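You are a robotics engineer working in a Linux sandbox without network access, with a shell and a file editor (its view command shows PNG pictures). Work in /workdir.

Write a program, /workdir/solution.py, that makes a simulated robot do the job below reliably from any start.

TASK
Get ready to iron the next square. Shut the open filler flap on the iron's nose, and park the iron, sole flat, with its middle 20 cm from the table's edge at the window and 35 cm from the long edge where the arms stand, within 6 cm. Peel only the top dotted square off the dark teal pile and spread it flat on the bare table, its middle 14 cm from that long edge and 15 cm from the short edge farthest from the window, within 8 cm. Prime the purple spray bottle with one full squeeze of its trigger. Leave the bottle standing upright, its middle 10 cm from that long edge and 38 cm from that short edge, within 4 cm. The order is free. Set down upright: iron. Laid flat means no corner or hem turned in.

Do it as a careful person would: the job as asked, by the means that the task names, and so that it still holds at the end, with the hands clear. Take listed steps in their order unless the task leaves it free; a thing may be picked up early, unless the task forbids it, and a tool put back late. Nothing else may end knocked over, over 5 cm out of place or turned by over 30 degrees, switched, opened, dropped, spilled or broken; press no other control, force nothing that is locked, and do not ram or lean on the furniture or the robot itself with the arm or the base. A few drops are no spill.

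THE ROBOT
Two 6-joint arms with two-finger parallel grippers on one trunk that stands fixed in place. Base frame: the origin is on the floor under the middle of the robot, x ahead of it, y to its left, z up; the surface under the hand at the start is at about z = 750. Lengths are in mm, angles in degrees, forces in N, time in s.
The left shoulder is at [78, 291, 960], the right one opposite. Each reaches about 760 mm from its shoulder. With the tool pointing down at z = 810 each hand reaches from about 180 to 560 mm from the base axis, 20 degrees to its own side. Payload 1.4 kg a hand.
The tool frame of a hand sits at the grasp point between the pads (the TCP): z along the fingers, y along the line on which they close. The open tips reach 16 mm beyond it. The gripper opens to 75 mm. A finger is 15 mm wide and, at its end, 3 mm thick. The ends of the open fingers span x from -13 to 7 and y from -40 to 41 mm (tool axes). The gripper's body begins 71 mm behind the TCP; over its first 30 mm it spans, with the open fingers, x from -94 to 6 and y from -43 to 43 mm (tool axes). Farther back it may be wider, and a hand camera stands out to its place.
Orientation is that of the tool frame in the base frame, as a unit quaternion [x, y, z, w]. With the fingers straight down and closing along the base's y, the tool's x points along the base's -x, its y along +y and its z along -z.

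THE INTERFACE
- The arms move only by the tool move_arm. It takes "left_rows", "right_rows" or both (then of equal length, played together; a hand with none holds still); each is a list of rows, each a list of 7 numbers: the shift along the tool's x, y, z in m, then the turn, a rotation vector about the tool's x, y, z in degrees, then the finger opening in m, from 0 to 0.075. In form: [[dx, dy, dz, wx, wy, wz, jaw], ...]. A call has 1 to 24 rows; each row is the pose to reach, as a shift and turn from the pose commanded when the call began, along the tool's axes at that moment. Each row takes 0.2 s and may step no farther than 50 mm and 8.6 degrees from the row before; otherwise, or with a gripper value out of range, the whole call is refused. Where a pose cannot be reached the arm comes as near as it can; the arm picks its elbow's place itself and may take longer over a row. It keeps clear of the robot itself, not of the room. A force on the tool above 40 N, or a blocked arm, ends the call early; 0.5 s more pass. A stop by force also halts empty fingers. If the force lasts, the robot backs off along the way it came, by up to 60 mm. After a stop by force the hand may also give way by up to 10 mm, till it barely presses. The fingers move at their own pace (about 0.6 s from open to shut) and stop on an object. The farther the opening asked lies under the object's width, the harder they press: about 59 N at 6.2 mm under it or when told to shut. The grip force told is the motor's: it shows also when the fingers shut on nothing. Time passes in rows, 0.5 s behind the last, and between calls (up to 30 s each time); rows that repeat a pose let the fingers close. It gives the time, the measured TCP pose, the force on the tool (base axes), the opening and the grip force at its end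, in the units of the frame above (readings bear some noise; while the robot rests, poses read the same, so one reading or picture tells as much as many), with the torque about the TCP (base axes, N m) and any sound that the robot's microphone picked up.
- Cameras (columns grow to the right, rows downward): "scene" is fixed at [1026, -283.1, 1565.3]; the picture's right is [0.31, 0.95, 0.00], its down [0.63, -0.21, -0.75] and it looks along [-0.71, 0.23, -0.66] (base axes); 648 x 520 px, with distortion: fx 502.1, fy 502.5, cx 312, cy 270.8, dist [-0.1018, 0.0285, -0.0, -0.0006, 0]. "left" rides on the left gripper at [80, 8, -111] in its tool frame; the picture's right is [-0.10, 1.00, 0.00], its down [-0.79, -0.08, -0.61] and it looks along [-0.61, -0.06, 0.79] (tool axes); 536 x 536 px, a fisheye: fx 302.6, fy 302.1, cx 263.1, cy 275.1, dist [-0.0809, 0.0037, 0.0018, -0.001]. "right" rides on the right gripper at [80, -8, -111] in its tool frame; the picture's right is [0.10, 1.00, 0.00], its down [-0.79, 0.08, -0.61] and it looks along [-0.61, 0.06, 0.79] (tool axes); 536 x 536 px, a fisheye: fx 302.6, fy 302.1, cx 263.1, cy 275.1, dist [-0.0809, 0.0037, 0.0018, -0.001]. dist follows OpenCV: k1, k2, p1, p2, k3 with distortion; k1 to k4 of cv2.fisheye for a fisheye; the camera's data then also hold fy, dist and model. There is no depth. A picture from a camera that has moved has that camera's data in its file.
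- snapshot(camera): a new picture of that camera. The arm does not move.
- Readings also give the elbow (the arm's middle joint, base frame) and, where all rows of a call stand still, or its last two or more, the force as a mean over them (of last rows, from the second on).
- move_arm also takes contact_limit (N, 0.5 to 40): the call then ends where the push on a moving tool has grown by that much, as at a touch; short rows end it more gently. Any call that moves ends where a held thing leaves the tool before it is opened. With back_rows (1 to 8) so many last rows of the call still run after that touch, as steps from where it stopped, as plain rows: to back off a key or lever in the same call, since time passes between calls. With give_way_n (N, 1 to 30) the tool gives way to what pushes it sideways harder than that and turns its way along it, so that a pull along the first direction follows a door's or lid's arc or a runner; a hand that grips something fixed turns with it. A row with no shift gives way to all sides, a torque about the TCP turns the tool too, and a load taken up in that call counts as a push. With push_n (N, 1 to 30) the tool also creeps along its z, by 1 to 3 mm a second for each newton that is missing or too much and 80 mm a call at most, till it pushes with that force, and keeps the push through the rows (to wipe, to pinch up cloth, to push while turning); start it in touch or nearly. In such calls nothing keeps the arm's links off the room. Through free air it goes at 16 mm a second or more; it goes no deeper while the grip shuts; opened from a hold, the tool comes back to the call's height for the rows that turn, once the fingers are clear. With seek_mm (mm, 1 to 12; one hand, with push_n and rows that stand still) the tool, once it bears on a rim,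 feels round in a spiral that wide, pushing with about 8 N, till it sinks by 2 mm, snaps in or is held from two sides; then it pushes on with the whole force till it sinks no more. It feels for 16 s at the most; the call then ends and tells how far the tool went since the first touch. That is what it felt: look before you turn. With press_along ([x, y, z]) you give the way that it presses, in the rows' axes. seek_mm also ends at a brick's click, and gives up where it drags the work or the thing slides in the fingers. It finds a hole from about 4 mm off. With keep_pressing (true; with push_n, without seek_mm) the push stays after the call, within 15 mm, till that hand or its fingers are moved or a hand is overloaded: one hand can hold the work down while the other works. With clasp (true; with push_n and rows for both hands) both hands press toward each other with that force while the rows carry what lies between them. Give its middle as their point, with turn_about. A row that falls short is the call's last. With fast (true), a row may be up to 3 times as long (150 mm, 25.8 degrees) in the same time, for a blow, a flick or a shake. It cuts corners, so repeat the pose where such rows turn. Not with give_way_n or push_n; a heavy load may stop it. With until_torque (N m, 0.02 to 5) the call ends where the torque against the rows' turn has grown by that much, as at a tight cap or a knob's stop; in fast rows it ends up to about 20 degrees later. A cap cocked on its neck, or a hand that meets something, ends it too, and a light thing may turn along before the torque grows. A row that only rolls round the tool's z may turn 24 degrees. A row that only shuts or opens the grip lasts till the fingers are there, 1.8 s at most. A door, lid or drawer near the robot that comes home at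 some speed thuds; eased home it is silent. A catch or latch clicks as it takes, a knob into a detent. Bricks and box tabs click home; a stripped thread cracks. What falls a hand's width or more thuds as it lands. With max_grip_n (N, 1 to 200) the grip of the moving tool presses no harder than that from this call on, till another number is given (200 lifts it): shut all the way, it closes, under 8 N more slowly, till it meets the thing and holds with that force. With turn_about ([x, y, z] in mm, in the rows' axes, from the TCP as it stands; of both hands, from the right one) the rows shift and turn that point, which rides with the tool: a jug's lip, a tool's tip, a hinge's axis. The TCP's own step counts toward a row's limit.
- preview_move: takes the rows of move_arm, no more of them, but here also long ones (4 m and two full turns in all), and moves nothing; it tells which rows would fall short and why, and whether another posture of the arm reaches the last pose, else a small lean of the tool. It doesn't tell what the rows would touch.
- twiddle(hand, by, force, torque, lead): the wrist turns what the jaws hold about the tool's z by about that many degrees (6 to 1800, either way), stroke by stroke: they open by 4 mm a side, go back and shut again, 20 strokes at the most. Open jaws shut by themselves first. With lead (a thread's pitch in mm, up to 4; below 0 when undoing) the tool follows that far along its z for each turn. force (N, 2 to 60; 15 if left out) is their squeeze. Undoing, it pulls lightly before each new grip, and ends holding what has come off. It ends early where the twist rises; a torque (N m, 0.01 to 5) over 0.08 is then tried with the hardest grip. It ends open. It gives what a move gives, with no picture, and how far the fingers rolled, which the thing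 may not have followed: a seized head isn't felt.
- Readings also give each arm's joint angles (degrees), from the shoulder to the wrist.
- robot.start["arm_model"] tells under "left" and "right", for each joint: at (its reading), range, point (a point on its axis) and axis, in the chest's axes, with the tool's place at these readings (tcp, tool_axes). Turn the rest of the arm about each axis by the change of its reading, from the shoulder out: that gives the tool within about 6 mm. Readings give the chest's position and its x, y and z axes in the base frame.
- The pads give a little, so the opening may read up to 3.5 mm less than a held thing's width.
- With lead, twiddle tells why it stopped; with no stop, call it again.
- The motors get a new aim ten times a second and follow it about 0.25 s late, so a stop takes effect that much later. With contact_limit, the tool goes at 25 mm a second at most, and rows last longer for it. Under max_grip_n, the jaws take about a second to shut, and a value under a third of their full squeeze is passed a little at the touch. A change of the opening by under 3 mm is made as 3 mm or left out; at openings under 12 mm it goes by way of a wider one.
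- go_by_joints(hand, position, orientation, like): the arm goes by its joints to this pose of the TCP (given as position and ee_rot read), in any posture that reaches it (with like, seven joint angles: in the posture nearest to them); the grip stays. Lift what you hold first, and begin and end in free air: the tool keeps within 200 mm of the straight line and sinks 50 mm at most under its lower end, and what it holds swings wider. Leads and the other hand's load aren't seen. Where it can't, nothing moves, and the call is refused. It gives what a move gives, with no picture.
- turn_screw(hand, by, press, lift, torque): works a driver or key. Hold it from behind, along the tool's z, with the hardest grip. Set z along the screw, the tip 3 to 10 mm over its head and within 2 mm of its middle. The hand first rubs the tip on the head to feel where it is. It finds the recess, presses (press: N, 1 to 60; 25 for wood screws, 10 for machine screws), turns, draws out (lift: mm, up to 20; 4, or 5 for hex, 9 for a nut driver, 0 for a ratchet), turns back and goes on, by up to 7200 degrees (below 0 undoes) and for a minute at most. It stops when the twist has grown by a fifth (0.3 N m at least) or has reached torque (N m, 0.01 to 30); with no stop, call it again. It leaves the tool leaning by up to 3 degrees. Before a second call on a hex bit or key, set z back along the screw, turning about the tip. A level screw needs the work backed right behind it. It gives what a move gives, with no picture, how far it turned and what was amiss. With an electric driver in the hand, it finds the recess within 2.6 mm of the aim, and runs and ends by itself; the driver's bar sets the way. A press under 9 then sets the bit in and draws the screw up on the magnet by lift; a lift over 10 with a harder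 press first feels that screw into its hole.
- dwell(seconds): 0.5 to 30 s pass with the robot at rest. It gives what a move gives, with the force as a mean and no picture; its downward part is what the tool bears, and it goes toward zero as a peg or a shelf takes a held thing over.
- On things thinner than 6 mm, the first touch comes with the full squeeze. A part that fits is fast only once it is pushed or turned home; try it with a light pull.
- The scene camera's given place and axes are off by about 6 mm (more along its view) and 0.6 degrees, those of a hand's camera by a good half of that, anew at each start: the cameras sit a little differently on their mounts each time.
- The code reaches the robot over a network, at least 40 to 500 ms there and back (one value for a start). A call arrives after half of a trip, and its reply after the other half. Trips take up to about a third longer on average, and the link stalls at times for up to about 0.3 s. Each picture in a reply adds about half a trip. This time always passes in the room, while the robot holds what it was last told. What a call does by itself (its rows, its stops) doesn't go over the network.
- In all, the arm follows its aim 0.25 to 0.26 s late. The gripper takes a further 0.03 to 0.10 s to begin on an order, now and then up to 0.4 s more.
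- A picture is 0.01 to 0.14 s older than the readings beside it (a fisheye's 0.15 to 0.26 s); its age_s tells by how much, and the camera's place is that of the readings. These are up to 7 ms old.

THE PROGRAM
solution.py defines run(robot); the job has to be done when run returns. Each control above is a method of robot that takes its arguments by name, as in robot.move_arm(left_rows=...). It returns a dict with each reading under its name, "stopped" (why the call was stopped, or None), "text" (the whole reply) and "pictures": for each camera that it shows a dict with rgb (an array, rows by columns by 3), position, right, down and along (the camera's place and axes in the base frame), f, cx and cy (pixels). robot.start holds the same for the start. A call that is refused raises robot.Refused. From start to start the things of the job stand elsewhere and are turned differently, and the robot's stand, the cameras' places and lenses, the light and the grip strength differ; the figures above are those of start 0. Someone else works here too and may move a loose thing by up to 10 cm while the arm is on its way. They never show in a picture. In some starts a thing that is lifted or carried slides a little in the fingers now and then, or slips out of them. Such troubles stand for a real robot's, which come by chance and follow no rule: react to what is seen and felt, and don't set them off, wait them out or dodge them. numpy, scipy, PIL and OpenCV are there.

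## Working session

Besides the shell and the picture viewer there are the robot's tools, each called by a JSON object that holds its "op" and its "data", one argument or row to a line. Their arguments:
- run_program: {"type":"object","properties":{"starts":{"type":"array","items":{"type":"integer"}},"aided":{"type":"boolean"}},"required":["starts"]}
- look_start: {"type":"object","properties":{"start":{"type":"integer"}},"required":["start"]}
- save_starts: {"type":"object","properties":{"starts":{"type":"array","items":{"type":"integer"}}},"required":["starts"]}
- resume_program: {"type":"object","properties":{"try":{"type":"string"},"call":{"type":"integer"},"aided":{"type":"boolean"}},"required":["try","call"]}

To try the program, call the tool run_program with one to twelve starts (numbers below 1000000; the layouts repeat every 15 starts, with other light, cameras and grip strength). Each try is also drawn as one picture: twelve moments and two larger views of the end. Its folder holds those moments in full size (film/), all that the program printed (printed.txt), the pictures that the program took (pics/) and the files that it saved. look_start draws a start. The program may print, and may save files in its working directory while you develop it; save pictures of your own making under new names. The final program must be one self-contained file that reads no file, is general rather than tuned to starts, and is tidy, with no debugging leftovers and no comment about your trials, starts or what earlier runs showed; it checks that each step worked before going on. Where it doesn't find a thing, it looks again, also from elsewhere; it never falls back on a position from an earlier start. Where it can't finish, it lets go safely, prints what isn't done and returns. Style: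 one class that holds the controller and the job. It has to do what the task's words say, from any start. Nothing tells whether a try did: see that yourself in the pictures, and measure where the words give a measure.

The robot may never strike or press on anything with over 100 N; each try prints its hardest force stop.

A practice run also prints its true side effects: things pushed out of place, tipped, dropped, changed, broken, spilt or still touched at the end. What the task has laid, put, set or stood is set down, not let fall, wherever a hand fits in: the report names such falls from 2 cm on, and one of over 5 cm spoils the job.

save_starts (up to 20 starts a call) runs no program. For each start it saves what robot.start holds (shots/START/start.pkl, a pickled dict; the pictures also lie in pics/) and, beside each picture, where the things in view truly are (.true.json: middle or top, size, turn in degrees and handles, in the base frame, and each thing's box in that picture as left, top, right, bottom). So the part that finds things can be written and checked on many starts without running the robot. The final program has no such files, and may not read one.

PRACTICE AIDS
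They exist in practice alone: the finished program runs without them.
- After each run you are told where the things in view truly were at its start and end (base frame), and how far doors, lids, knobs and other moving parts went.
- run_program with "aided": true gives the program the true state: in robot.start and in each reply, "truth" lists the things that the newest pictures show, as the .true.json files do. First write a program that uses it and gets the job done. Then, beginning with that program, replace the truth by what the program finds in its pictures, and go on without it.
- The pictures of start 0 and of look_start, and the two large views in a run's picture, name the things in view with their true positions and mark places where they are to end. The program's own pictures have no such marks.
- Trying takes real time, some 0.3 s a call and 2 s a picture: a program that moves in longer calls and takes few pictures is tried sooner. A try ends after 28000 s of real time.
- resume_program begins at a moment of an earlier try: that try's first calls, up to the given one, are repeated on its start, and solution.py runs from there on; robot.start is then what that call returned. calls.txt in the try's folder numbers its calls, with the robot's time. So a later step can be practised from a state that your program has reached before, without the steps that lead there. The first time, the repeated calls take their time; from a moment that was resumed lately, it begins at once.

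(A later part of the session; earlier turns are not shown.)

```bash
cd /workdir && cat src/a_head.py src/b_robot.py
```

```text
"""Gets the table ready for ironing: shuts and parks the iron, moves and primes the
spray bottle, and spreads out the top dotted square.

Lengths are in mm and angles in degrees; only the six-number pose errors (a turn, then
a shift) hold radians. A hand's pose is [x, y, z, heading, pitch]: at pitch 0 the fingers
point down, at 90 along the heading. A thing's pose is [x, y, z, heading] of its foot.

The arms' readings are some degrees off. Pictures are therefore lined up with each other
on the table's plane, which gives a colour map of the table and the errors of the joints
and camera mounts. Things are found by fitting their shapes to the lined-up pictures.
"""
from functools import partial
from types import SimpleNamespace

import cv2
import numpy as np
from scipy.linalg import block_diag
from scipy.optimize import minimize
from scipy.spatial.transform import Rotation

HANDS = ("left", "right")
JOINTS = [0, 1, 3, 4, 5, 6]             # the readings that belong to real joints
STIFFNESS = np.array([85.0, 85.0, 95.0, 32.0, 10.0, 10.0])   # of those joints, in N m per radian
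OPEN = 75.0
FINGER_TIP = np.array([3.0, 0.0, 16.0])    # the shut fingers' end, in the tool's axes
FINGER_APEX = np.array([5.0, 39.5, 15.3])  # the open fingers' point as a hand camera sees it

TABLE_Z = 750.0
TABLE_LENGTH = 1250.0
CLOTH_Z = 753.0

# Goals: from the long edge at the arms, and from the short edge far from the window.
IRON_GOAL = (350.0, TABLE_LENGTH - 200.0)
BOTTLE_GOAL = (100.0, 380.0)
SQUARE_GOAL = (140.0, 150.0)

# Where the hands look at the table from; each waits at its first place.
LOOKOUTS = dict(left=np.array([[330, 420, 1040, 0, 15], [330, 200, 1040, 0, 15]], float),
                right=np.array([[330, -480, 1020, 0, 10], [330, -150, 1030, 10, 15]], float))

# Spread of an arm's errors: its joints, its base and its camera's mount.
ARM_SPREAD = np.r_[np.radians([0.8, 0.8, 0.8, 2.2, 2.2, 2.2]),
                   np.radians([0.15] * 3), [2.0] * 3, np.radians([0.25] * 3), [3.0] * 3]
SCENE_SPREAD = np.r_[np.radians([0.5] * 3), [6.0] * 3]
VIEW_SPREAD = np.r_[np.radians([0.15] * 3), [1.0] * 3]

CELL = 3.0
GRID = np.stack(np.meshgrid(np.arange(90, 960, CELL), np.arange(-800, 780, CELL), [CLOTH_Z],
                            indexing="ij"), -1)[:, :, 0].astype(np.float32)


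# ---------------------------------------------------------------- geometry

def spin(vector):
    """The matrix of a rotation vector in radians."""
    return cv2.Rodrigues(np.asarray(vector, float))[0]


def spin_vector(matrix):
    return Rotation.from_matrix(matrix).as_rotvec()


def about_z(degrees):
    return spin([0, 0, np.radians(degrees)])


def wrap(degrees, period=360):
    return (degrees + period / 2) % period - period / 2


def bearing(vector):
    return np.degrees(np.arctan2(vector[1], vector[0]))


def tool_axes(pose):
    return about_z(pose[3]) @ spin([0, -np.radians(pose[4]), 0]) @ np.diag([-1.0, 1.0, -1.0])


def placed(pose, points):
    """Points given as (ahead, left, up) of a thing, in the base frame."""
    return np.asarray(points, float) @ about_z(pose[3]).T + pose[:3]


def raised(pose, by):
    return np.asarray(pose, float) + [0, 0, by, 0, 0]


def drawn_back(pose, by):
    """A hand's pose, moved back along its fingers."""
    return pose - np.r_[by * tool_axes(pose)[:, 2], 0, 0]


def tip_at(point, heading, pitch):
    """The hand's pose that puts the end of the shut fingers at a point."""
    pose = np.r_[point, heading, pitch]
    return pose - np.r_[tool_axes(pose) @ FINGER_TIP, 0, 0]


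def unit(vector):
    return vector / np.linalg.norm(vector)


def apart(one, other):
    return np.linalg.norm(one[:2] - other[:2])


def turn_terms(axes, lever):
    """How turns about three axes (columns) turn and shift a point at this lever."""
    return np.r_[axes, np.cross(axes.T, lever).T]


# ---------------------------------------------------------------- shapes of the things

def mirrored(*points):
    """A convex part from its (ahead, half width, up) points."""
    return np.array([(f, side * w, h) for f, w, h in points for side in (-1, 1)], float)


def rings(*sections, ahead=0.0, left=0.0):
    """A convex part from its elliptic (half length, half width, up) sections."""
    turn = np.radians(np.arange(0, 360, 22.5))
    return np.concatenate([np.c_[ahead + a * np.cos(turn), left + b * np.sin(turn), np.full(16, h)]
                           for a, b, h in sections])


def iron_sections(*sections):
    """A convex part from (length scale, width scale, up) copies of the sole's outline."""
    sole = [(-129, 44), (-105, 50), (-70, 54), (-40, 55), (0, 52), (40, 44), (80, 29), (110, 13),
            (129, 2)]
    return mirrored(*[((f + 129) * a - 129, w * b, h) for a, b, h in sections for f, w in sole])


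# Each shape is a list of convex parts with the colour that they show.
IRON = [
    (iron_sections((1, 1, 3), (1, 1, 17)), "rim"),
    (iron_sections((0.99, 0.97, 19), (0.97, 0.88, 42), (0.93, 0.68, 55)), "iron"),
    (mirrored((10, 28, 50), (70, 22, 50), (110, 5, 50), (10, 14, 105), (45, 11, 102)), "iron"),
    (mirrored((-129, 42, 40), (-100, 42, 40), (-122, 24, 112), (-108, 24, 114)), "iron"),
    (mirrored((-108, 14, 96), (-108, 14, 110), (-70, 8, 117), (-20, 8, 114), (30, 12, 104),
              (30, 14, 88), (-30, 14, 94)), "iron"),
    (rings((23, 23, 57), (23, 23, 65), ahead=-43), "rim"),
]
IRON_MARKS = [
    (rings((3.5, 3.5, 117), ahead=-77), "mark"),
    (mirrored((-5, 6, 110), (11, 6, 110), (-5, 6, 118), (11, 6, 118)) + [0, 8.5, 0], "mark"),
]
HANDLE = np.array([-30.0, 0.0, 98.0])
FLAP_PIVOT = np.array([46.0, 0.0, 104.0])
FLAP_SHUT_SLOPE = -39.0

BOTTLE = [
    (rings((38, 23, 0), (40, 24, 8), (40, 24, 48)), "label"),
    (rings((40, 24, 48), (40, 24, 72), (38.5, 24, 86), (28, 20, 102), (14.5, 13.5, 130)), "purple"),
    (rings((14.5, 13.5, 130), (11, 11, 140), (11, 11, 163)), "purple"),
    (rings((14.5, 14.5, 163), (14.5, 14.5, 180)), "orange"),
    (rings((9, 9, 180), (9, 9, 192)), "orange"),
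    (mirrored((-37, 12, 192), (-15, 12, 191), (45, 12, 204), (45, 11, 224), (-22, 11, 221),
              (-31, 11, 216)), "head"),
    (mirrored((-40, 11, 181), (-33, 11, 180), (-20, 12, 192), (-37, 12, 200)), "head"),
    (mirrored((45, 7, 208), (57, 7, 208), (45, 7, 221), (57, 7, 221)), "orange"),
    (mirrored((33, 5.5, 199), (38, 5.5, 201), (46, 5.5, 175), (41, 5.5, 175)), "orange"),
    (mirrored((46, 5.5, 175), (41, 5.5, 175), (43, 5.5, 157), (40, 5.5, 157)), "orange"),
]
BOTTLE_MIDDLE = np.array([8.0, 0.0, 0.0])
BOTTLE_HEAD = np.array([0.0, 0.0, 206.0])
TRIGGER_GAP = np.array([16.5, 0.0, 157.0])   # midway between the trigger and the collar's back

SQUARE_HALF = np.array([125.0, 110.0, 0.0])
SQUARE_AREA = 4 * SQUARE_HALF[0] * SQUARE_HALF[1]
PINCH_INSET = np.array([38.0, 56.0, 0.0])    # from a corner: near enough for it to stay flat
CORNERS = np.array([(-1, 1, 0), (-1, -1, 0), (1, 1, 0), (1, -1, 0)])


def flap_point(angle, along):
    """A point of the iron's flap when it stands open by this angle."""
    slope = np.radians(FLAP_SHUT_SLOPE + angle)
    return FLAP_PIVOT + along * np.array([np.cos(slope), 0, np.sin(slope)])


OPEN_FLAP = [(np.array([flap_point(78, along) + [0, side * half, 0] for side in (-1, 1)
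                        for along, half in ((2, 11), (15, 14), (35, 13), (64, 6))]), "iron")]


# ---------------------------------------------------------------- pictures

def blur(image, sigma):
    return cv2.GaussianBlur(image, (0, 0), sigma)


def masked_blur(image, mask, sigma):
    return blur(image * mask[..., None], sigma) / (blur(mask, sigma)[..., None] + 1e-4)


def grown(mask, size):
    return cv2.dilate(mask.astype(np.uint8), np.ones((size, size), np.uint8)) > 0


def opened(mask, size):
    disc = cv2.getStructuringElement(cv2.MORPH_ELLIPSE, (size, size))
    return cv2.morphologyEx(mask.astype(np.uint8), cv2.MORPH_OPEN, disc) > 0


def patches(mask, least):
    """The connected parts of a mask on the grid that have at least this area, biggest first."""
    _, labels, stats, _ = cv2.connectedComponentsWithStats(mask.astype(np.uint8))
    areas = stats[1:, cv2.CC_STAT_AREA] * CELL ** 2
    return [labels == k + 1 for k in np.argsort(-areas) if areas[k] >= least]


def blanket_in(colours):
    """The cells of the red blanket and of all that lies on it."""
    parts = patches(opened(colours[..., 0] > 0.4, 7), 6000)
    return filled(np.any(parts, 0)) if parts else np.ones(GRID.shape[:2], bool)


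def filled(mask):
    mask = mask.astype(np.uint8)
    return cv2.fillConvexPoly(mask, cv2.convexHull(cv2.findNonZero(mask)), 1) > 0


def edge_heading(cells):
    """The heading, within 45 degrees of zero, along and across which a patch's edges run."""
    along, across = np.gradient(blur(cells.astype(np.float32), 2))
    slope = along + 1j * across
    return np.angle((slope ** 4 / (np.abs(slope) ** 2 + 1e-9)).sum(), deg=True) / 4


def ramp(value, low, high):
    """-1 at low, +1 at high and level beyond them."""
    return np.clip(2 * (value - low) / (high - low) - 1, -1, 1)


def set_error(view, error):
    """Puts a camera where it is if its reading is off by this turn and shift."""
    turn = spin(error[:3])
    view.error = error
    view.axes = turn @ view.read_axes
    view.place = view.pivot + error[3:] + turn @ (view.read_place - view.pivot)


def project(view, points):
    """The pixels (column, row) of points in the base frame."""
    local = (points - view.place) @ view.axes
    x, y, z, k = local[..., 0], local[..., 1], local[..., 2], view.dist
    if view.fisheye:
        radius = np.hypot(x, y) + 1e-9
        angle = np.arctan2(radius, z)
        a2 = np.minimum(angle, 1.35) ** 2
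        scale = angle * (1 + a2 * (k[0] + a2 * (k[1] + a2 * (k[2] + a2 * k[3])))) / radius
        x, y = x * scale, y * scale
    else:
        x, y = x / np.maximum(z, 1.0), y / np.maximum(z, 1.0)
        r2 = np.minimum(x * x + y * y, 2.0)
        scale = 1 + r2 * (k[0] + r2 * (k[1] + r2 * k[4]))
        x, y = (x * scale + 2 * k[2] * x * y + k[3] * (r2 + 2 * x * x),
                y * scale + 2 * k[3] * x * y + k[2] * (r2 + 2 * y * y))
    return (np.stack([x, y], -1) * view.focal + view.centre).astype(np.float32)


def seen_at(view, image, points):
    """What an image of this view shows at a grid of points; zero outside of it."""
    return cv2.remap(image, project(view, points), None, cv2.INTER_LINEAR)


def hull_mask(view, points):
    mask = np.zeros(view.rgb.shape[:2], np.uint8)
    pixels = np.clip(project(view, points), -3000, 3000).astype(np.int32)
    return cv2.fillConvexPoly(mask, cv2.convexHull(pixels), 1) > 0


def table_white(view):
    """The colour of the bare table: the bright, nearly grey part of the plane."""
    colours = seen_at(view, view.rgb, GRID[50:200:2, 200:440:2]).reshape(-1, 3) + 1.0
    level = colours.mean(1)
    grey = np.abs(np.log(colours / level[:, None])).max(1) < 0.3
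    pick = grey & (level > 0.6 * np.percentile(level, 95))
    return np.median(colours[pick if pick.sum() > 30 else level > np.median(level) - 1], 0)


def read_colours(view, white, covered):
    """Adds the white-balanced colours, and how well each pixel fits each kind of part."""
    image = (view.rgb / white).astype(np.float32)
    level = image.mean(2)
    red, green, blue = np.moveaxis(image / (level[..., None] + 0.05), 2, 0)
    view.level, view.peak = level, image.max(2)
    view.chroma = blur(np.dstack([red - green, 0.58 * (red + green - 2 * blue)]), 0.8)
    a, b = np.moveaxis(view.chroma, 2, 0)
    vivid = np.hypot(a, b)
    view.clear = ~covered & ((blur(level, 1) > 0.5) | ((vivid > 0.22) & (level > 0.12)))
    grey = np.minimum(ramp(vivid, 0.3, 0.12), ramp(a, -0.17, -0.05))
    purple = np.minimum(ramp(-b, 0.1, 0.36), ramp(a, -0.1, 0.1))
    orange = np.minimum(ramp(b, 0.5, 0.95), ramp(b - a, -0.1, 0.3))
    kinds = dict(white=grey, rim=np.minimum(-grey, 0), mark=-12 * grey, head=np.minimum(grey, 0),
                 purple=purple, label=np.maximum(purple, np.minimum(grey, 0) - 0.1), orange=2 * orange)
    view.fits = {kind: (fit * view.clear).astype(np.float32) for kind, fit in kinds.items()}
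    view.teal = (ramp(-a, 0.15, 0.5) * view.clear).astype(np.float32)
    pale_pile = opened((a < -0.15) & (a > -0.45), 9)
    standing = grown(opened(purple > 0.5, 3), 9) | grown(pale_pile, 9)
    view.flat = ~grown(~view.clear | (level < 0.2) | standing, 5)
    view.flat[[0, -1]] = view.flat[:, [0, -1]] = False


def from_above(view):
    """A view's colours on the table's grid, and how much each cell can be trusted."""
    pixels = project(view, GRID)
    ray = GRID - view.place
    coarse = (ray * ray).sum(-1) / (view.focal[0] * -ray[..., 2])
    flat = cv2.remap(view.flat.astype(np.uint8), pixels, None, cv2.INTER_NEAREST)
    weight = flat * (coarse < 9) / (1 + (coarse / 4) ** 2)
    return cv2.remap(view.chroma, pixels, None, cv2.INTER_LINEAR), weight.astype(np.float32)


def merged(layers):
    weight = sum(w for _, w in layers)
    return sum(c * w[..., None] for c, w in layers) / (weight[..., None] + 1e-6), weight


def search_turn(view, reference):
    """Tries all likely turns of a hand camera and keeps the one that fits the map best."""
    known = (reference[1] > 0).astype(np.float32)
    wanted = masked_blur(reference[0], known, 2.5)
    colours, weight = from_above(view)
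    seen = (weight > 0).astype(np.float32)
    edges = np.abs(np.gradient(masked_blur(colours, seen, 6), axis=(0, 1))).sum((0, 3))
    worth = np.cumsum(weight * (edges + 0.002) * ~grown(known == 0, 9), dtype=float)
    cells = np.searchsorted(worth, np.linspace(0, worth[-1], 1200))
    colours = masked_blur(colours, seen, 2.5).reshape(-1, 2)[cells]
    rays = (GRID.reshape(-1, 3)[cells] - view.place) @ view.axes @ view.read_axes.T
    steps = np.arange(-7.5, 7.6, 1.5)
    turns = np.stack(np.meshgrid(steps, steps, steps), -1).reshape(-1, 3)
    matrices = Rotation.from_rotvec(turns, degrees=True).as_matrix()
    places = (view.pivot + matrices @ (view.read_place - view.pivot))[:, None]
    rays = np.einsum("kij,nj->kni", matrices, rays)
    hits = places + rays * (CLOTH_Z - places[..., 2:]) / np.minimum(rays[..., 2:], -1)
    where = np.ascontiguousarray(((hits - GRID[0, 0]) / CELL)[..., 1::-1], np.float32)
    miss = np.linalg.norm(cv2.remap(wanted, where, None, cv2.INTER_LINEAR) - colours, axis=-1)
    miss = np.where(cv2.remap(known, where, None, cv2.INTER_NEAREST) > 0, np.minimum(miss, 0.5), 0.25)
    best = np.argmin(miss.mean(1) + 0.0003 * (turns ** 2).sum(1))
    set_error(view, np.r_[np.radians(turns[best]), 0, 0, 0])


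def line_up(views, expected, spread, reference=None, scales=(3, 3, 2, 2, 1.2, 1.2, 1.2)):
    """Adjusts the views' errors till their colour edges on the table agree, with each other
    and with a reference map. Returns the covariance that is left of the errors' spread."""
    firmness = np.linalg.inv(spread)
    for scale in scales:
        layers = [from_above(view) for view in views] + ([reference] if reference else [])
        mean, total = merged(layers)
        gx, gy = np.gradient(masked_blur(mean, (total > 0).astype(np.float32), scale), CELL, axis=(0, 1))
        steep, floor = (gx * gx + gy * gy).sum(-1), (0.1 / (scale * CELL)) ** 2
        pick = (steep > 0.3 * floor) & (sum(w > 0 for _, w in layers) > 1)
        pick[1::2] = pick[:, 1::2] = False
        points, norm = GRID[pick], 1 / np.sqrt(steep[pick] + floor)[:, None]
        gx, gy = gx[pick] * norm, gy[pick] * norm
        misses, weights, slopes = [], [], []
        for colours, weight in layers:
            seen = (weight > 0).astype(np.float32)
            miss = masked_blur(colours - mean, seen, scale) - masked_blur(colours - mean, seen, 5 * scale)
            misses.append(miss[pick] * norm)
            outlier = 1 + (misses[-1] ** 2).sum(1) / (0.5 * scale * CELL) ** 2
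            weights.append((weight * (blur(seen, scale) > 0.9))[pick] / (12 * scale * outlier ** 2))
        for view in views:
            ray = points - view.place
            shift = np.stack([gx, gy, -(gx * ray[:, :1] + gy * ray[:, 1:2]) / ray[:, 2:]], -1)
            slopes.append(-0.8 * np.concatenate([np.cross((points - view.pivot)[:, None], shift), shift], -1))
        total = sum(weights) + 1e-9
        common = sum(m * w[:, None] for m, w in zip(misses, weights)) / total[:, None]
        weighted = [s * w[:, None, None] for s, w in zip(slopes, weights)]
        shared = (np.concatenate(weighted, -1) / np.sqrt(total)[:, None, None]).reshape(-1, len(expected))
        errors = np.concatenate([view.error for view in views])
        matrix, pull = firmness - shared.T @ shared, firmness @ (errors - expected)
        for k, rows in enumerate(weighted):
            own, rows = slice(6 * k, 6 * k + 6), rows.reshape(-1, 6)
            matrix[own, own] += rows.T @ slopes[k].reshape(-1, 6)
            pull[own] += rows.T @ (misses[k] - common).ravel()
        left = np.linalg.inv(matrix)
        for view, error in zip(views, (errors - left @ pull).reshape(-1, 6)):
            set_error(view, error)
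    return left


def finger_apex(image, guess):
    """The pixel of a dark finger's point near a guess, or None."""
    column, row = np.round(guess).astype(int) - 25
    patch = cv2.resize(image[row:row + 60, column:column + 50], None, fx=4, fy=4)
    dark, light = np.percentile(patch[-40:], 20), np.median(patch[:60])
    _, labels = cv2.connectedComponents((patch < (dark + light) / 2).astype(np.uint8))
    if dark > 0.75 * light or not labels[-1].any():
        return None
    rows, columns = np.nonzero(labels == np.bincount(labels[-1][labels[-1] > 0]).argmax())
    apex = np.array([columns[rows < rows.min() + 6].mean(), rows.min() - 0.5])
    return (apex - 1.5) / 4 + [column, row] if rows.min() > 0 else None


def shape_fit(views, shape, pose):
    """How well a shape at this pose covers pixels of its parts' colours: the sum of the fits,
    and the number of clear pixels that it covers."""
    world = placed(pose, np.concatenate([points for points, _ in shape]))
    ends = np.cumsum([len(points) for points, _ in shape])[:-1]
    kinds = sorted({kind for _, kind in shape})
    score = area = 0.0
    for view in views:
        pixels = np.clip(project(view, world), -2000, 2000)
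        low = np.maximum(pixels.min(0).astype(int), 0)
        high = np.minimum(pixels.max(0).astype(int) + 2, view.rgb.shape[1::-1])
        if (high <= low).any():
            continue
        window = np.s_[low[1]:high[1], low[0]:high[0]]
        parts = np.split(np.round(16 * (pixels - low)).astype(np.int32), ends)
        labels = np.zeros((high - low)[::-1], np.uint8)
        distance = np.minimum.reduceat(np.linalg.norm(world - view.place, axis=1), np.r_[0, ends])
        distance -= [100 * (kind == "mark") for _, kind in shape]
        for k in np.argsort(-distance):
            cv2.fillConvexPoly(labels, cv2.convexHull(parts[k]), kinds.index(shape[k][1]) + 1, shift=4)
        score += sum(view.fits[kind][window][labels == k + 1].sum() for k, kind in enumerate(kinds))
        area += view.clear[window][labels > 0].sum()
    return float(score), area


def fit_pose(views, shape, pose, step=5.0, rounds=120):
    """The best place and heading of a shape near a guess, and the fit there."""
    def moved(change):
        return np.r_[pose[:2] + change[:2], pose[2], wrap(pose[3] + change[2])]
    best = minimize(lambda change: -shape_fit(views, shape, moved(change))[0], np.zeros(3),
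                    method="Nelder-Mead", options=dict(
                        initial_simplex=np.r_[np.zeros((1, 3)), step * np.eye(3)] - step / 4,
                        xatol=0.15, fatol=np.inf, maxfev=rounds))
    return moved(best.x), -best.fun


def best_pose(views, shape, guesses):
    """The pose that fits best, near any of the guesses."""
    fits = [fit_pose(views, shape, guess, 12, 60) for guess in guesses if guess is not None]
    return fit_pose(views, shape, max(fits, key=lambda fit: fit[1])[0], 8)[0]


class IroningJob:
    """The controller of both arms, and the job that they do."""

    def __init__(self, robot):
        self.robot = robot
        self.reading = robot.start
        self.arms = {hand: self.read_arm(hand) for hand in HANDS}
        self.white = {}
        self.scene_error = np.zeros(6)
        self.clicks = 0
        self.flap_shut = self.primed = False
        self.map = self.table = self.blanket = None
        self.iron = self.bottle = self.square = self.cloths = None
        for hand in HANDS:
            self.take_stock(hand, turned=True)

    # ------------------------------------------------------------ the arms

    def read_arm(self, hand):
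        start = self.robot.start
        model = start["arm_model"][hand]
        chest, origin = np.array(start["chest axes"]), np.array(start["chest position"])
        axes = np.array(model["axis"])[JOINTS] @ chest
        return SimpleNamespace(
            zero=np.array(model["at"])[JOINTS], limits=np.array(model["range"])[JOINTS],
            points=np.array(model["point"])[JOINTS] @ chest + origin,
            axes=axes / np.linalg.norm(axes, axis=1, keepdims=True),
            tcp=np.array(model["tcp"]) @ chest + origin,
            tool=Rotation.from_matrix((np.array(model["tool_axes"]) @ chest).T).as_matrix(),
            errors=np.zeros(18), spread=np.diag(ARM_SPREAD ** 2), jaw=OPEN)

    def joints(self, hand):
        return np.array(self.reading[hand + "_joint angles"])[JOINTS]

    def read_pose(self, hand):
        return (np.array(self.reading[hand + "_position"], float),
                Rotation.from_quat(self.reading[hand + "_ee_rot"]).as_matrix())

    def width(self, hand):
        return self.reading[hand + "_grip_width"]

    def chain(self, hand, angles):
        """The TCP, the tool's axes, and each joint's axis and point at these angles."""
        arm = self.arms[hand]
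        turn, shift, axes, points = np.eye(3), np.zeros(3), [], []
        for axis, point, change in zip(arm.axes, arm.points, np.radians(angles - arm.zero)):
            axes.append(turn @ axis)
            points.append(turn @ point + shift)
            step = spin(axis * change)
            shift, turn = shift + turn @ (point - step @ point), turn @ step
        return turn @ arm.tcp + shift, turn @ arm.tool, np.array(axes), np.array(points)

    def solve(self, hand, pose, angles, margin=0.0):
        """The joint angles that truly bring the tool to a pose, and by how much they miss it."""
        arm, wanted = self.arms[hand], tool_axes(pose)
        for _ in range(40):
            tcp, tool, axes, points = self.chain(hand, angles + np.degrees(arm.errors[:6]))
            miss = np.r_[pose[:3] - tcp, 200 * spin_vector(wanted @ tool.T)]
            if np.abs(miss).max() < 0.2:
                break
            slope = np.r_[np.cross(axes, tcp - points).T, 200 * axes.T]
            step = np.degrees(np.linalg.solve(slope.T @ slope + 25 * np.eye(6), slope.T @ miss))
            angles = np.clip(angles + step * min(1, 20 / np.abs(step).max()),
                             arm.limits[:, 0] + margin, arm.limits[:, 1] - margin)
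        return angles, np.linalg.norm(miss)

    def reaches(self, hand, *poses, margin=3.0):
        """Whether the arm can go through these poses, clear of its joints' ends."""
        angles = self.arms[hand].zero * [0, 1, 1, 1, 1, 0]
        for pose in poses:
            angles, miss = self.solve(hand, np.asarray(pose, float), angles, margin)
            if miss > 1:
                return False
        return True

    def error_terms(self, hand, angles, camera=None):
        """How the arm's errors turn and shift the tool, or the camera at that place."""
        tcp, tool, axes, points = self.chain(hand, angles)
        terms = np.zeros((6, 18))
        terms[:, :6] = np.r_[axes.T, np.cross(axes, tcp - points).T]
        terms[:, 6:9], terms[3:, 9:12] = turn_terms(np.eye(3), tcp - points[0]), np.eye(3)
        if camera is not None:
            terms[:, 12:15], terms[3:, 15:] = turn_terms(tool, tcp - camera), tool
        return terms

    def give(self, hand, force):
        """How far beyond a touch the soft arm has to be sent for its fingertips to press so."""
        tcp, tool, axes, points = self.chain(hand, self.joints(hand))
        levers = np.cross(axes, tcp + tool @ FINGER_TIP - points)
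        return np.r_[levers.T @ (levers @ force / STIFFNESS) / 1000, 0, 0]

    def true_pose(self, hand):
        """Where the hand is, from its reading and the arm's errors."""
        place, axes = self.read_pose(hand)
        error = self.error_terms(hand, self.joints(hand)) @ self.arms[hand].errors
        axes = spin(error[:3]) @ axes
        return np.r_[place + error[3:], wrap(bearing(axes[:, 1]) - 90),
                     np.degrees(np.arctan2(-axes[2, 0], -axes[2, 2]))]

    def as_read(self, hand, pose, angles):
        """What the arm will read when it truly is at this pose."""
        error = self.error_terms(hand, angles) @ self.arms[hand].errors
        return pose[:3] - error[3:], spin(error[:3]).T @ tool_axes(pose)

    def take_stock(self, hand, turned=False):
        """Lets the next move begin where the hand is, rather than where it was sent."""
        arm = self.arms[hand]
        arm.pose, arm.aim = self.true_pose(hand), self.read_pose(hand)
        middle = bearing(arm.pose[:3] - arm.points[0])
        arm.pose[3] = middle + wrap(arm.pose[3] - middle)
        if turned:
            arm.sent = arm.aim[1]

    def send(self, hand, aims, jaws, **options):
        """Plays rows through these aims; returns whether all of them ran."""
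        arm = self.arms[hand]
        for first in range(0, len(aims), 24):
            (place, axes), batch = arm.aim, aims[first:first + 24]
            turns = [arm.sent.T @ spin_vector(to @ axes.T) for _, to in batch]
            rows = [np.r_[arm.sent.T @ (to - place) / 1000, np.degrees(turn), jaw / 1000].tolist()
                    for (to, _), turn, jaw in zip(batch, turns, jaws[first:])]
            self.reading = self.robot.move_arm(**{hand + "_rows": rows}, **options)
            self.clicks += "click" in self.reading["text"]
            short = "out of reach" in self.reading["text"]
            if short or self.reading["stopped"]:
                self.take_stock(hand, turned=short or np.linalg.norm(turns[-1]) > 0.03)
                return False
            arm.aim, arm.sent = batch[-1], arm.sent @ spin(turns[-1])
        return True

    def move(self, hand, *poses, jaw=None, speed=200.0, rest=1, **options):
        """Moves along straight lines through the poses; returns whether the hand got there."""
        arm, angles = self.arms[hand], self.joints(hand)
        aims, at = [arm.aim], arm.pose
        for pose in np.array(poses or [at], float):
            count = max(np.linalg.norm((pose - at)[:3]) / (0.2 * speed),
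                        np.linalg.norm((pose - at)[3:]) / min(7.5, 0.07 * speed), 1)
            for part in np.linspace(at, pose, int(np.ceil(count)) + 1)[1:]:
                angles, _ = self.solve(hand, part, angles)
                (place, axes), (to, to_axes) = aims[-1], self.as_read(hand, part, angles)
                turn = spin_vector(to_axes @ axes.T)
                pieces = 1 + int(max(np.linalg.norm(to - place) / 49, np.linalg.norm(turn) / 0.147))
                aims += [(place + (to - place) * k / pieces, spin(turn * k / pieces) @ axes)
                         for k in range(1, pieces + 1)]
            at = pose
        arm.pose, arm.jaw = at, arm.jaw if jaw is None else jaw
        aims = aims[1:] + aims[-1:] * rest
        return self.send(hand, aims, [arm.jaw] * len(aims), **options)

    def go(self, hand, *poses, within=8.0, **options):
        """A move through free air that makes up for the soft joints at its end; anything that
        stops it is an error."""
        goal = np.array(poses[-1], float)
        for _ in range(4):
            if not self.move(hand, *poses, **options):
                raise RuntimeError(f"the {hand} hand was held up: {self.reading['stopped'] or 'out of reach'}")
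            miss = self.true_pose(hand) - goal
            miss[3] = wrap(miss[3])
            if np.linalg.norm(miss[:3]) < within and np.abs(miss[3:]).max() < max(within / 2, 1.5):
                break
            poses = [self.arms[hand].pose - miss]

    def back_off(self, hand, pose):
        """Leaves a touch, where the arm has been sent deeper than it stands."""
        self.take_stock(hand)
        self.move(hand, pose, speed=100)
        self.take_stock(hand)
        self.go(hand, pose)

    def grip(self, hand, jaw, **options):
        """Opens or shuts the fingers where the hand stands; returns their width."""
        arm = self.arms[hand]
        arm.jaw = jaw
        self.send(hand, [arm.aim] * 2, [jaw] * 2, **options)
        return self.width(hand)
```

```bash
cd /workdir && cat src/c_see.py
```

```text
    # ------------------------------------------------------------ seeing

    def picture(self, camera):
        """A new picture with its camera, placed as well as is known so far."""
        data = self.robot.snapshot(camera=camera)["pictures"][camera]
        view = SimpleNamespace(
            camera=camera, rgb=np.asarray(data["rgb"]), read_place=np.array(data["position"], float),
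            read_axes=Rotation.from_matrix(np.c_[data["right"], data["down"], data["along"]]).as_matrix(),
            focal=np.array([data["f"], data.get("fy", data["f"])]), centre=np.array([data["cx"], data["cy"]]),
            dist=np.r_[data.get("dist", []), np.zeros(5)], fisheye=data.get("model") == "fisheye")
        if camera == "scene":
            view.pivot = view.read_place
            set_error(view, self.scene_error)
        else:
            view.pivot, view.tool = self.read_pose(camera)
            view.terms = self.error_terms(camera, self.joints(camera), view.read_place)
            set_error(view, view.terms @ self.arms[camera].errors)
        if camera not in self.white:
            self.white[camera] = table_white(view)
        read_colours(view, self.white[camera], self.arms_in(view))
        return view

    def arms_in(self, view):
        """The pixels that the arms may cover; a camera's own hand is told by its darkness."""
        covered = np.zeros(view.rgb.shape[:2], bool)
        ball = rings((30, 30, -42), (52, 52, 0), (30, 30, 42))
        for hand in HANDS:
            if hand != view.camera:
                tcp, _, _, points = self.chain(hand, self.joints(hand))
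                links = np.r_[points[[1, 2, 3, 5]], [(tcp + points[5]) / 2]]
                for one, other in zip(links, links[1:]):
                    if min((one - view.place) @ view.axes[:, 2], (other - view.place) @ view.axes[:, 2]) > 60:
                        covered |= hull_mask(view, np.r_[one + ball, other + ball])
        return covered

    def hide_things(self, view):
        """Marks where the iron and the bottle hide the table's plane."""
        for pose, shape in ((self.iron, IRON + OPEN_FLAP), (self.bottle, BOTTLE)):
            if pose is not None:
                hidden = hull_mask(view, placed(pose, np.concatenate([points for points, _ in shape])))
                view.flat &= ~grown(hidden, 15)
                view.teal[grown(hidden, 7) & (view.teal < 0)] = 0

    def learn(self, hand, terms, spread, change, left):
        """Updates an arm's errors from a finding on terms @ errors: how far it moved from what
        was expected, and what is left of its spread."""
        arm = self.arms[hand]
        gain = arm.spread @ terms.T @ np.linalg.inv(spread)
        arm.errors = arm.errors + gain @ change
        arm.spread = arm.spread - gain @ (spread - left) @ gain.T

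    def register(self, view, scales=(3, 2, 2, 1.2, 1.2)):
        """Lines a hand camera's view up with the map, and learns from it."""
        arm = self.arms[view.camera]
        expected = view.terms @ arm.errors
        spread = view.terms @ arm.spread @ view.terms.T + np.diag(VIEW_SPREAD ** 2)
        left = line_up([view], expected, spread, self.map, scales)
        self.learn(view.camera, view.terms, spread, view.error - expected, left)

    def look(self, camera):
        """A new picture, lined up with the map."""
        view = self.picture(camera)
        self.hide_things(view)
        if camera != "scene":
            self.register(view)
        return view

    def learn_mount(self, hand, views):
        """Finds how the camera sits on the hand from where it sees the open fingers."""
        view, image = SimpleNamespace(**vars(views[0])), np.median([v.peak for v in views], 0)
        for side in (-1, 1):
            apex = view.pivot + view.tool @ (FINGER_APEX * [1, side, 1])
            terms, mount = np.zeros((2, 18)), view.terms * (np.arange(18) >= 12)
            set_error(view, np.zeros(6))
            guess, arm = project(view, apex), self.arms[hand]
            for k in range(12, 18):
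                set_error(view, mount[:, k] * ARM_SPREAD[k])
                terms[:, k] = (project(view, apex) - guess) / ARM_SPREAD[k]
            found = finger_apex(image, guess)
            spread = terms @ arm.spread @ terms.T + 0.7 ** 2 * np.eye(2)
            if found is not None:
                miss = found - guess - terms @ arm.errors
                if miss @ np.linalg.solve(spread, miss) < 16:
                    self.learn(hand, terms, spread, miss, np.zeros((2, 2)))

    def make_map(self, scene, views):
        """Lines up the first pictures, and finds the arms' errors, the iron and the bottle."""
        for hand in HANDS:
            self.learn_mount(hand, [view for view in views if view.camera == hand])
        everything = [scene] + views
        terms = np.zeros((len(everything), 6, 42))
        terms[0, :, 36:] = np.eye(6)
        for k, view in enumerate(views, 1):
            first = 18 * HANDS.index(view.camera)
            terms[k, :, first:first + 18] = view.terms
        terms = terms.reshape(-1, 42)
        arms = [self.arms[hand] for hand in HANDS]
        expected = terms @ np.r_[arms[0].errors, arms[1].errors, np.zeros(6)]
        spread = (terms @ block_diag(arms[0].spread, arms[1].spread, np.diag(SCENE_SPREAD ** 2)) @ terms.T
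                  + np.diag(np.tile(VIEW_SPREAD, len(everything)) ** 2))
        layers = [from_above(scene)]
        for view in views:
            search_turn(view, merged(layers))
            line_up([view], np.zeros(6), np.diag([0.05] * 3 + [6.0] * 3) ** 2, merged(layers), (3, 3, 2, 2))
            layers.append(from_above(view))
        self.blanket = blanket_in(merged(layers)[0])
        self.iron, self.bottle = self.find_iron(everything), self.find_bottle(everything)
        for view in everything:
            self.hide_things(view)
        line_up(everything, expected, spread, scales=(4, 4, 3, 3, 2, 2, 1.2, 1.2, 1.2))
        self.map, self.scene_error = merged([from_above(view) for view in everything]), scene.error
        for view in views:
            self.register(view, (1.2, 1.2))
        self.table, self.blanket = self.find_table(everything), blanket_in(self.map[0])

    def find_table(self, views):
        """The pose of the table's corner between the edge at the arms and the far short edge."""
        def edge(profile):
            """Where the bright table ends, going along a profile, and how clearly."""
            steps = np.nan_to_num(profile[:-4] - profile[4:]).clip(-0.2, 0.2).sum(1)
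            return np.argmax(blur(steps, 1.0)) + 2, steps.max()

        best = (-np.inf,)
        xs, ys = np.arange(60, 800, 2.0), np.arange(-100, 800, 2.0)
        plane = np.stack(np.meshgrid(xs, ys, [TABLE_Z], indexing="ij"), -1)[:, :, 0]
        heading = 0.0
        for span in (12.0, 2.0):
            for turn in heading + np.linspace(-span, span, 9):
                points = plane @ about_z(turn).T
                bright = np.array([seen_at(v, v.level * (v.fits["white"] >= 0) + 1, points) - 1 for v in views])
                bright[bright < 0] = np.nan
                near = edge(np.concatenate(bright[:, 170::-1, 100:], 1))
                side = edge(np.concatenate(bright[:, 80:, 200:], 0).T)
                if near[1] + side[1] > best[0]:
                    best = (near[1] + side[1], turn, xs[170 - near[0]], ys[200 + side[0]])
            heading = best[1]
        return np.r_[about_z(heading) @ [best[2], best[3], TABLE_Z], heading]

    def goal(self, distances):
        """The place on the table at these distances from its two edges."""
        return placed(self.table, [distances[0], -distances[1], 0])

    def find_iron(self, views):
        """The likeliest pose of the iron, a white body of its shape over the blanket, or None."""
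        edge = cv2.findContours(self.blanket.astype(np.uint8), cv2.RETR_LIST, cv2.CHAIN_APPROX_NONE)[0][0]
        for view in views:
            behind = cv2.fillPoly(np.zeros_like(view.level), [project(
                view, GRID[edge[:, 0, 1], edge[:, 0, 0]]).astype(np.int32)], 1)
            view.fits["iron"] = np.minimum(view.fits["white"], behind)
        votes = [sum(seen_at(view, view.fits["iron"], GRID + [0, 0, height]) for view in views)
                 for height in (25, 50, 100)]
        guesses = []
        for heading in range(-180, 180, 15):
            score = 0
            for vote, (points, _) in zip(votes, (IRON[0], IRON[0], IRON[4])):
                cells = (placed([0, 0, 0, heading], points)[:, 1::-1] / CELL + 45).astype(np.int32)
                stamp = cv2.fillConvexPoly(np.zeros((91, 91), np.float32), cv2.convexHull(cells), 1)
                score = score + cv2.filter2D(vote, -1, stamp, borderType=cv2.BORDER_CONSTANT)
            cell = np.unravel_index(np.argmax(score), score.shape)
            guesses.append((score[cell], np.r_[GRID[cell], heading]))
        guesses = [pose for _, pose in sorted(guesses, key=lambda guess: -guess[0])[:4]]
        guesses += [pose + [0, 0, 0, 180] for pose in guesses[:2]]
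        shape = IRON if self.flap_shut else IRON + OPEN_FLAP
        guesses = [best_pose(views, shape, guesses), self.iron]
        pose, _ = max((fit_pose(views, shape + IRON_MARKS, guess, 5) for guess in guesses if guess is not None),
                      key=lambda fit: fit[1])
        score, area = shape_fit(views, shape, pose)
        return pose if area > 1500 and score > 0.3 * area else None

    def find_bottle(self, views):
        """The likeliest pose of the bottle, an upright purple body, or None."""
        votes = sum(np.maximum(seen_at(view, view.fits["purple"], GRID + [0, 0, height]), -0.3)
                    for view in views for height in range(50, 160, 20))
        cell = np.unravel_index(np.argmax(blur(votes, 3)), votes.shape)
        guesses = [np.r_[GRID[cell][:2], TABLE_Z, heading] for heading in range(-180, 180, 45)]
        pose, _ = fit_pose(views, BOTTLE, best_pose(views, BOTTLE, guesses + [self.bottle]), 3)
        score, area = shape_fit(views, BOTTLE, pose)
        return pose if score > max(200, 0.06 * area) else None

    def find_square(self, views):
        """The pose of the top square, or None. Of the dark teal patches on the bare table it is
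        the one nearest its goal; on the pile, or partly so, its edges nearest the goal tell it."""
        teal = sum(seen_at(view, view.teal, GRID) * (2 if view.camera == "scene" else 1) for view in views)
        goal = self.goal(SQUARE_GOAL)
        self.cloths = sorted((cells | filled(cells) & (np.abs(teal) < 0.1)
                              for cells in patches(opened((teal > 0) & ~self.blanket, 3), 15000)),
                             key=lambda cells: apart(GRID[cells].mean(0), goal))
        if not self.cloths:
            return None
        frame = np.r_[goal, edge_heading(self.cloths[0])]
        cells = (GRID[self.cloths[0]] - goal) @ about_z(frame[3]) * [1, 1, 0]
        low, high = np.percentile(cells, (0.5, 99.5), axis=0)
        half = np.minimum((high - low) / 2, SQUARE_HALF)
        return np.r_[placed(frame, np.where(low + high > 0, low + half, high - half)), frame[3]]
```

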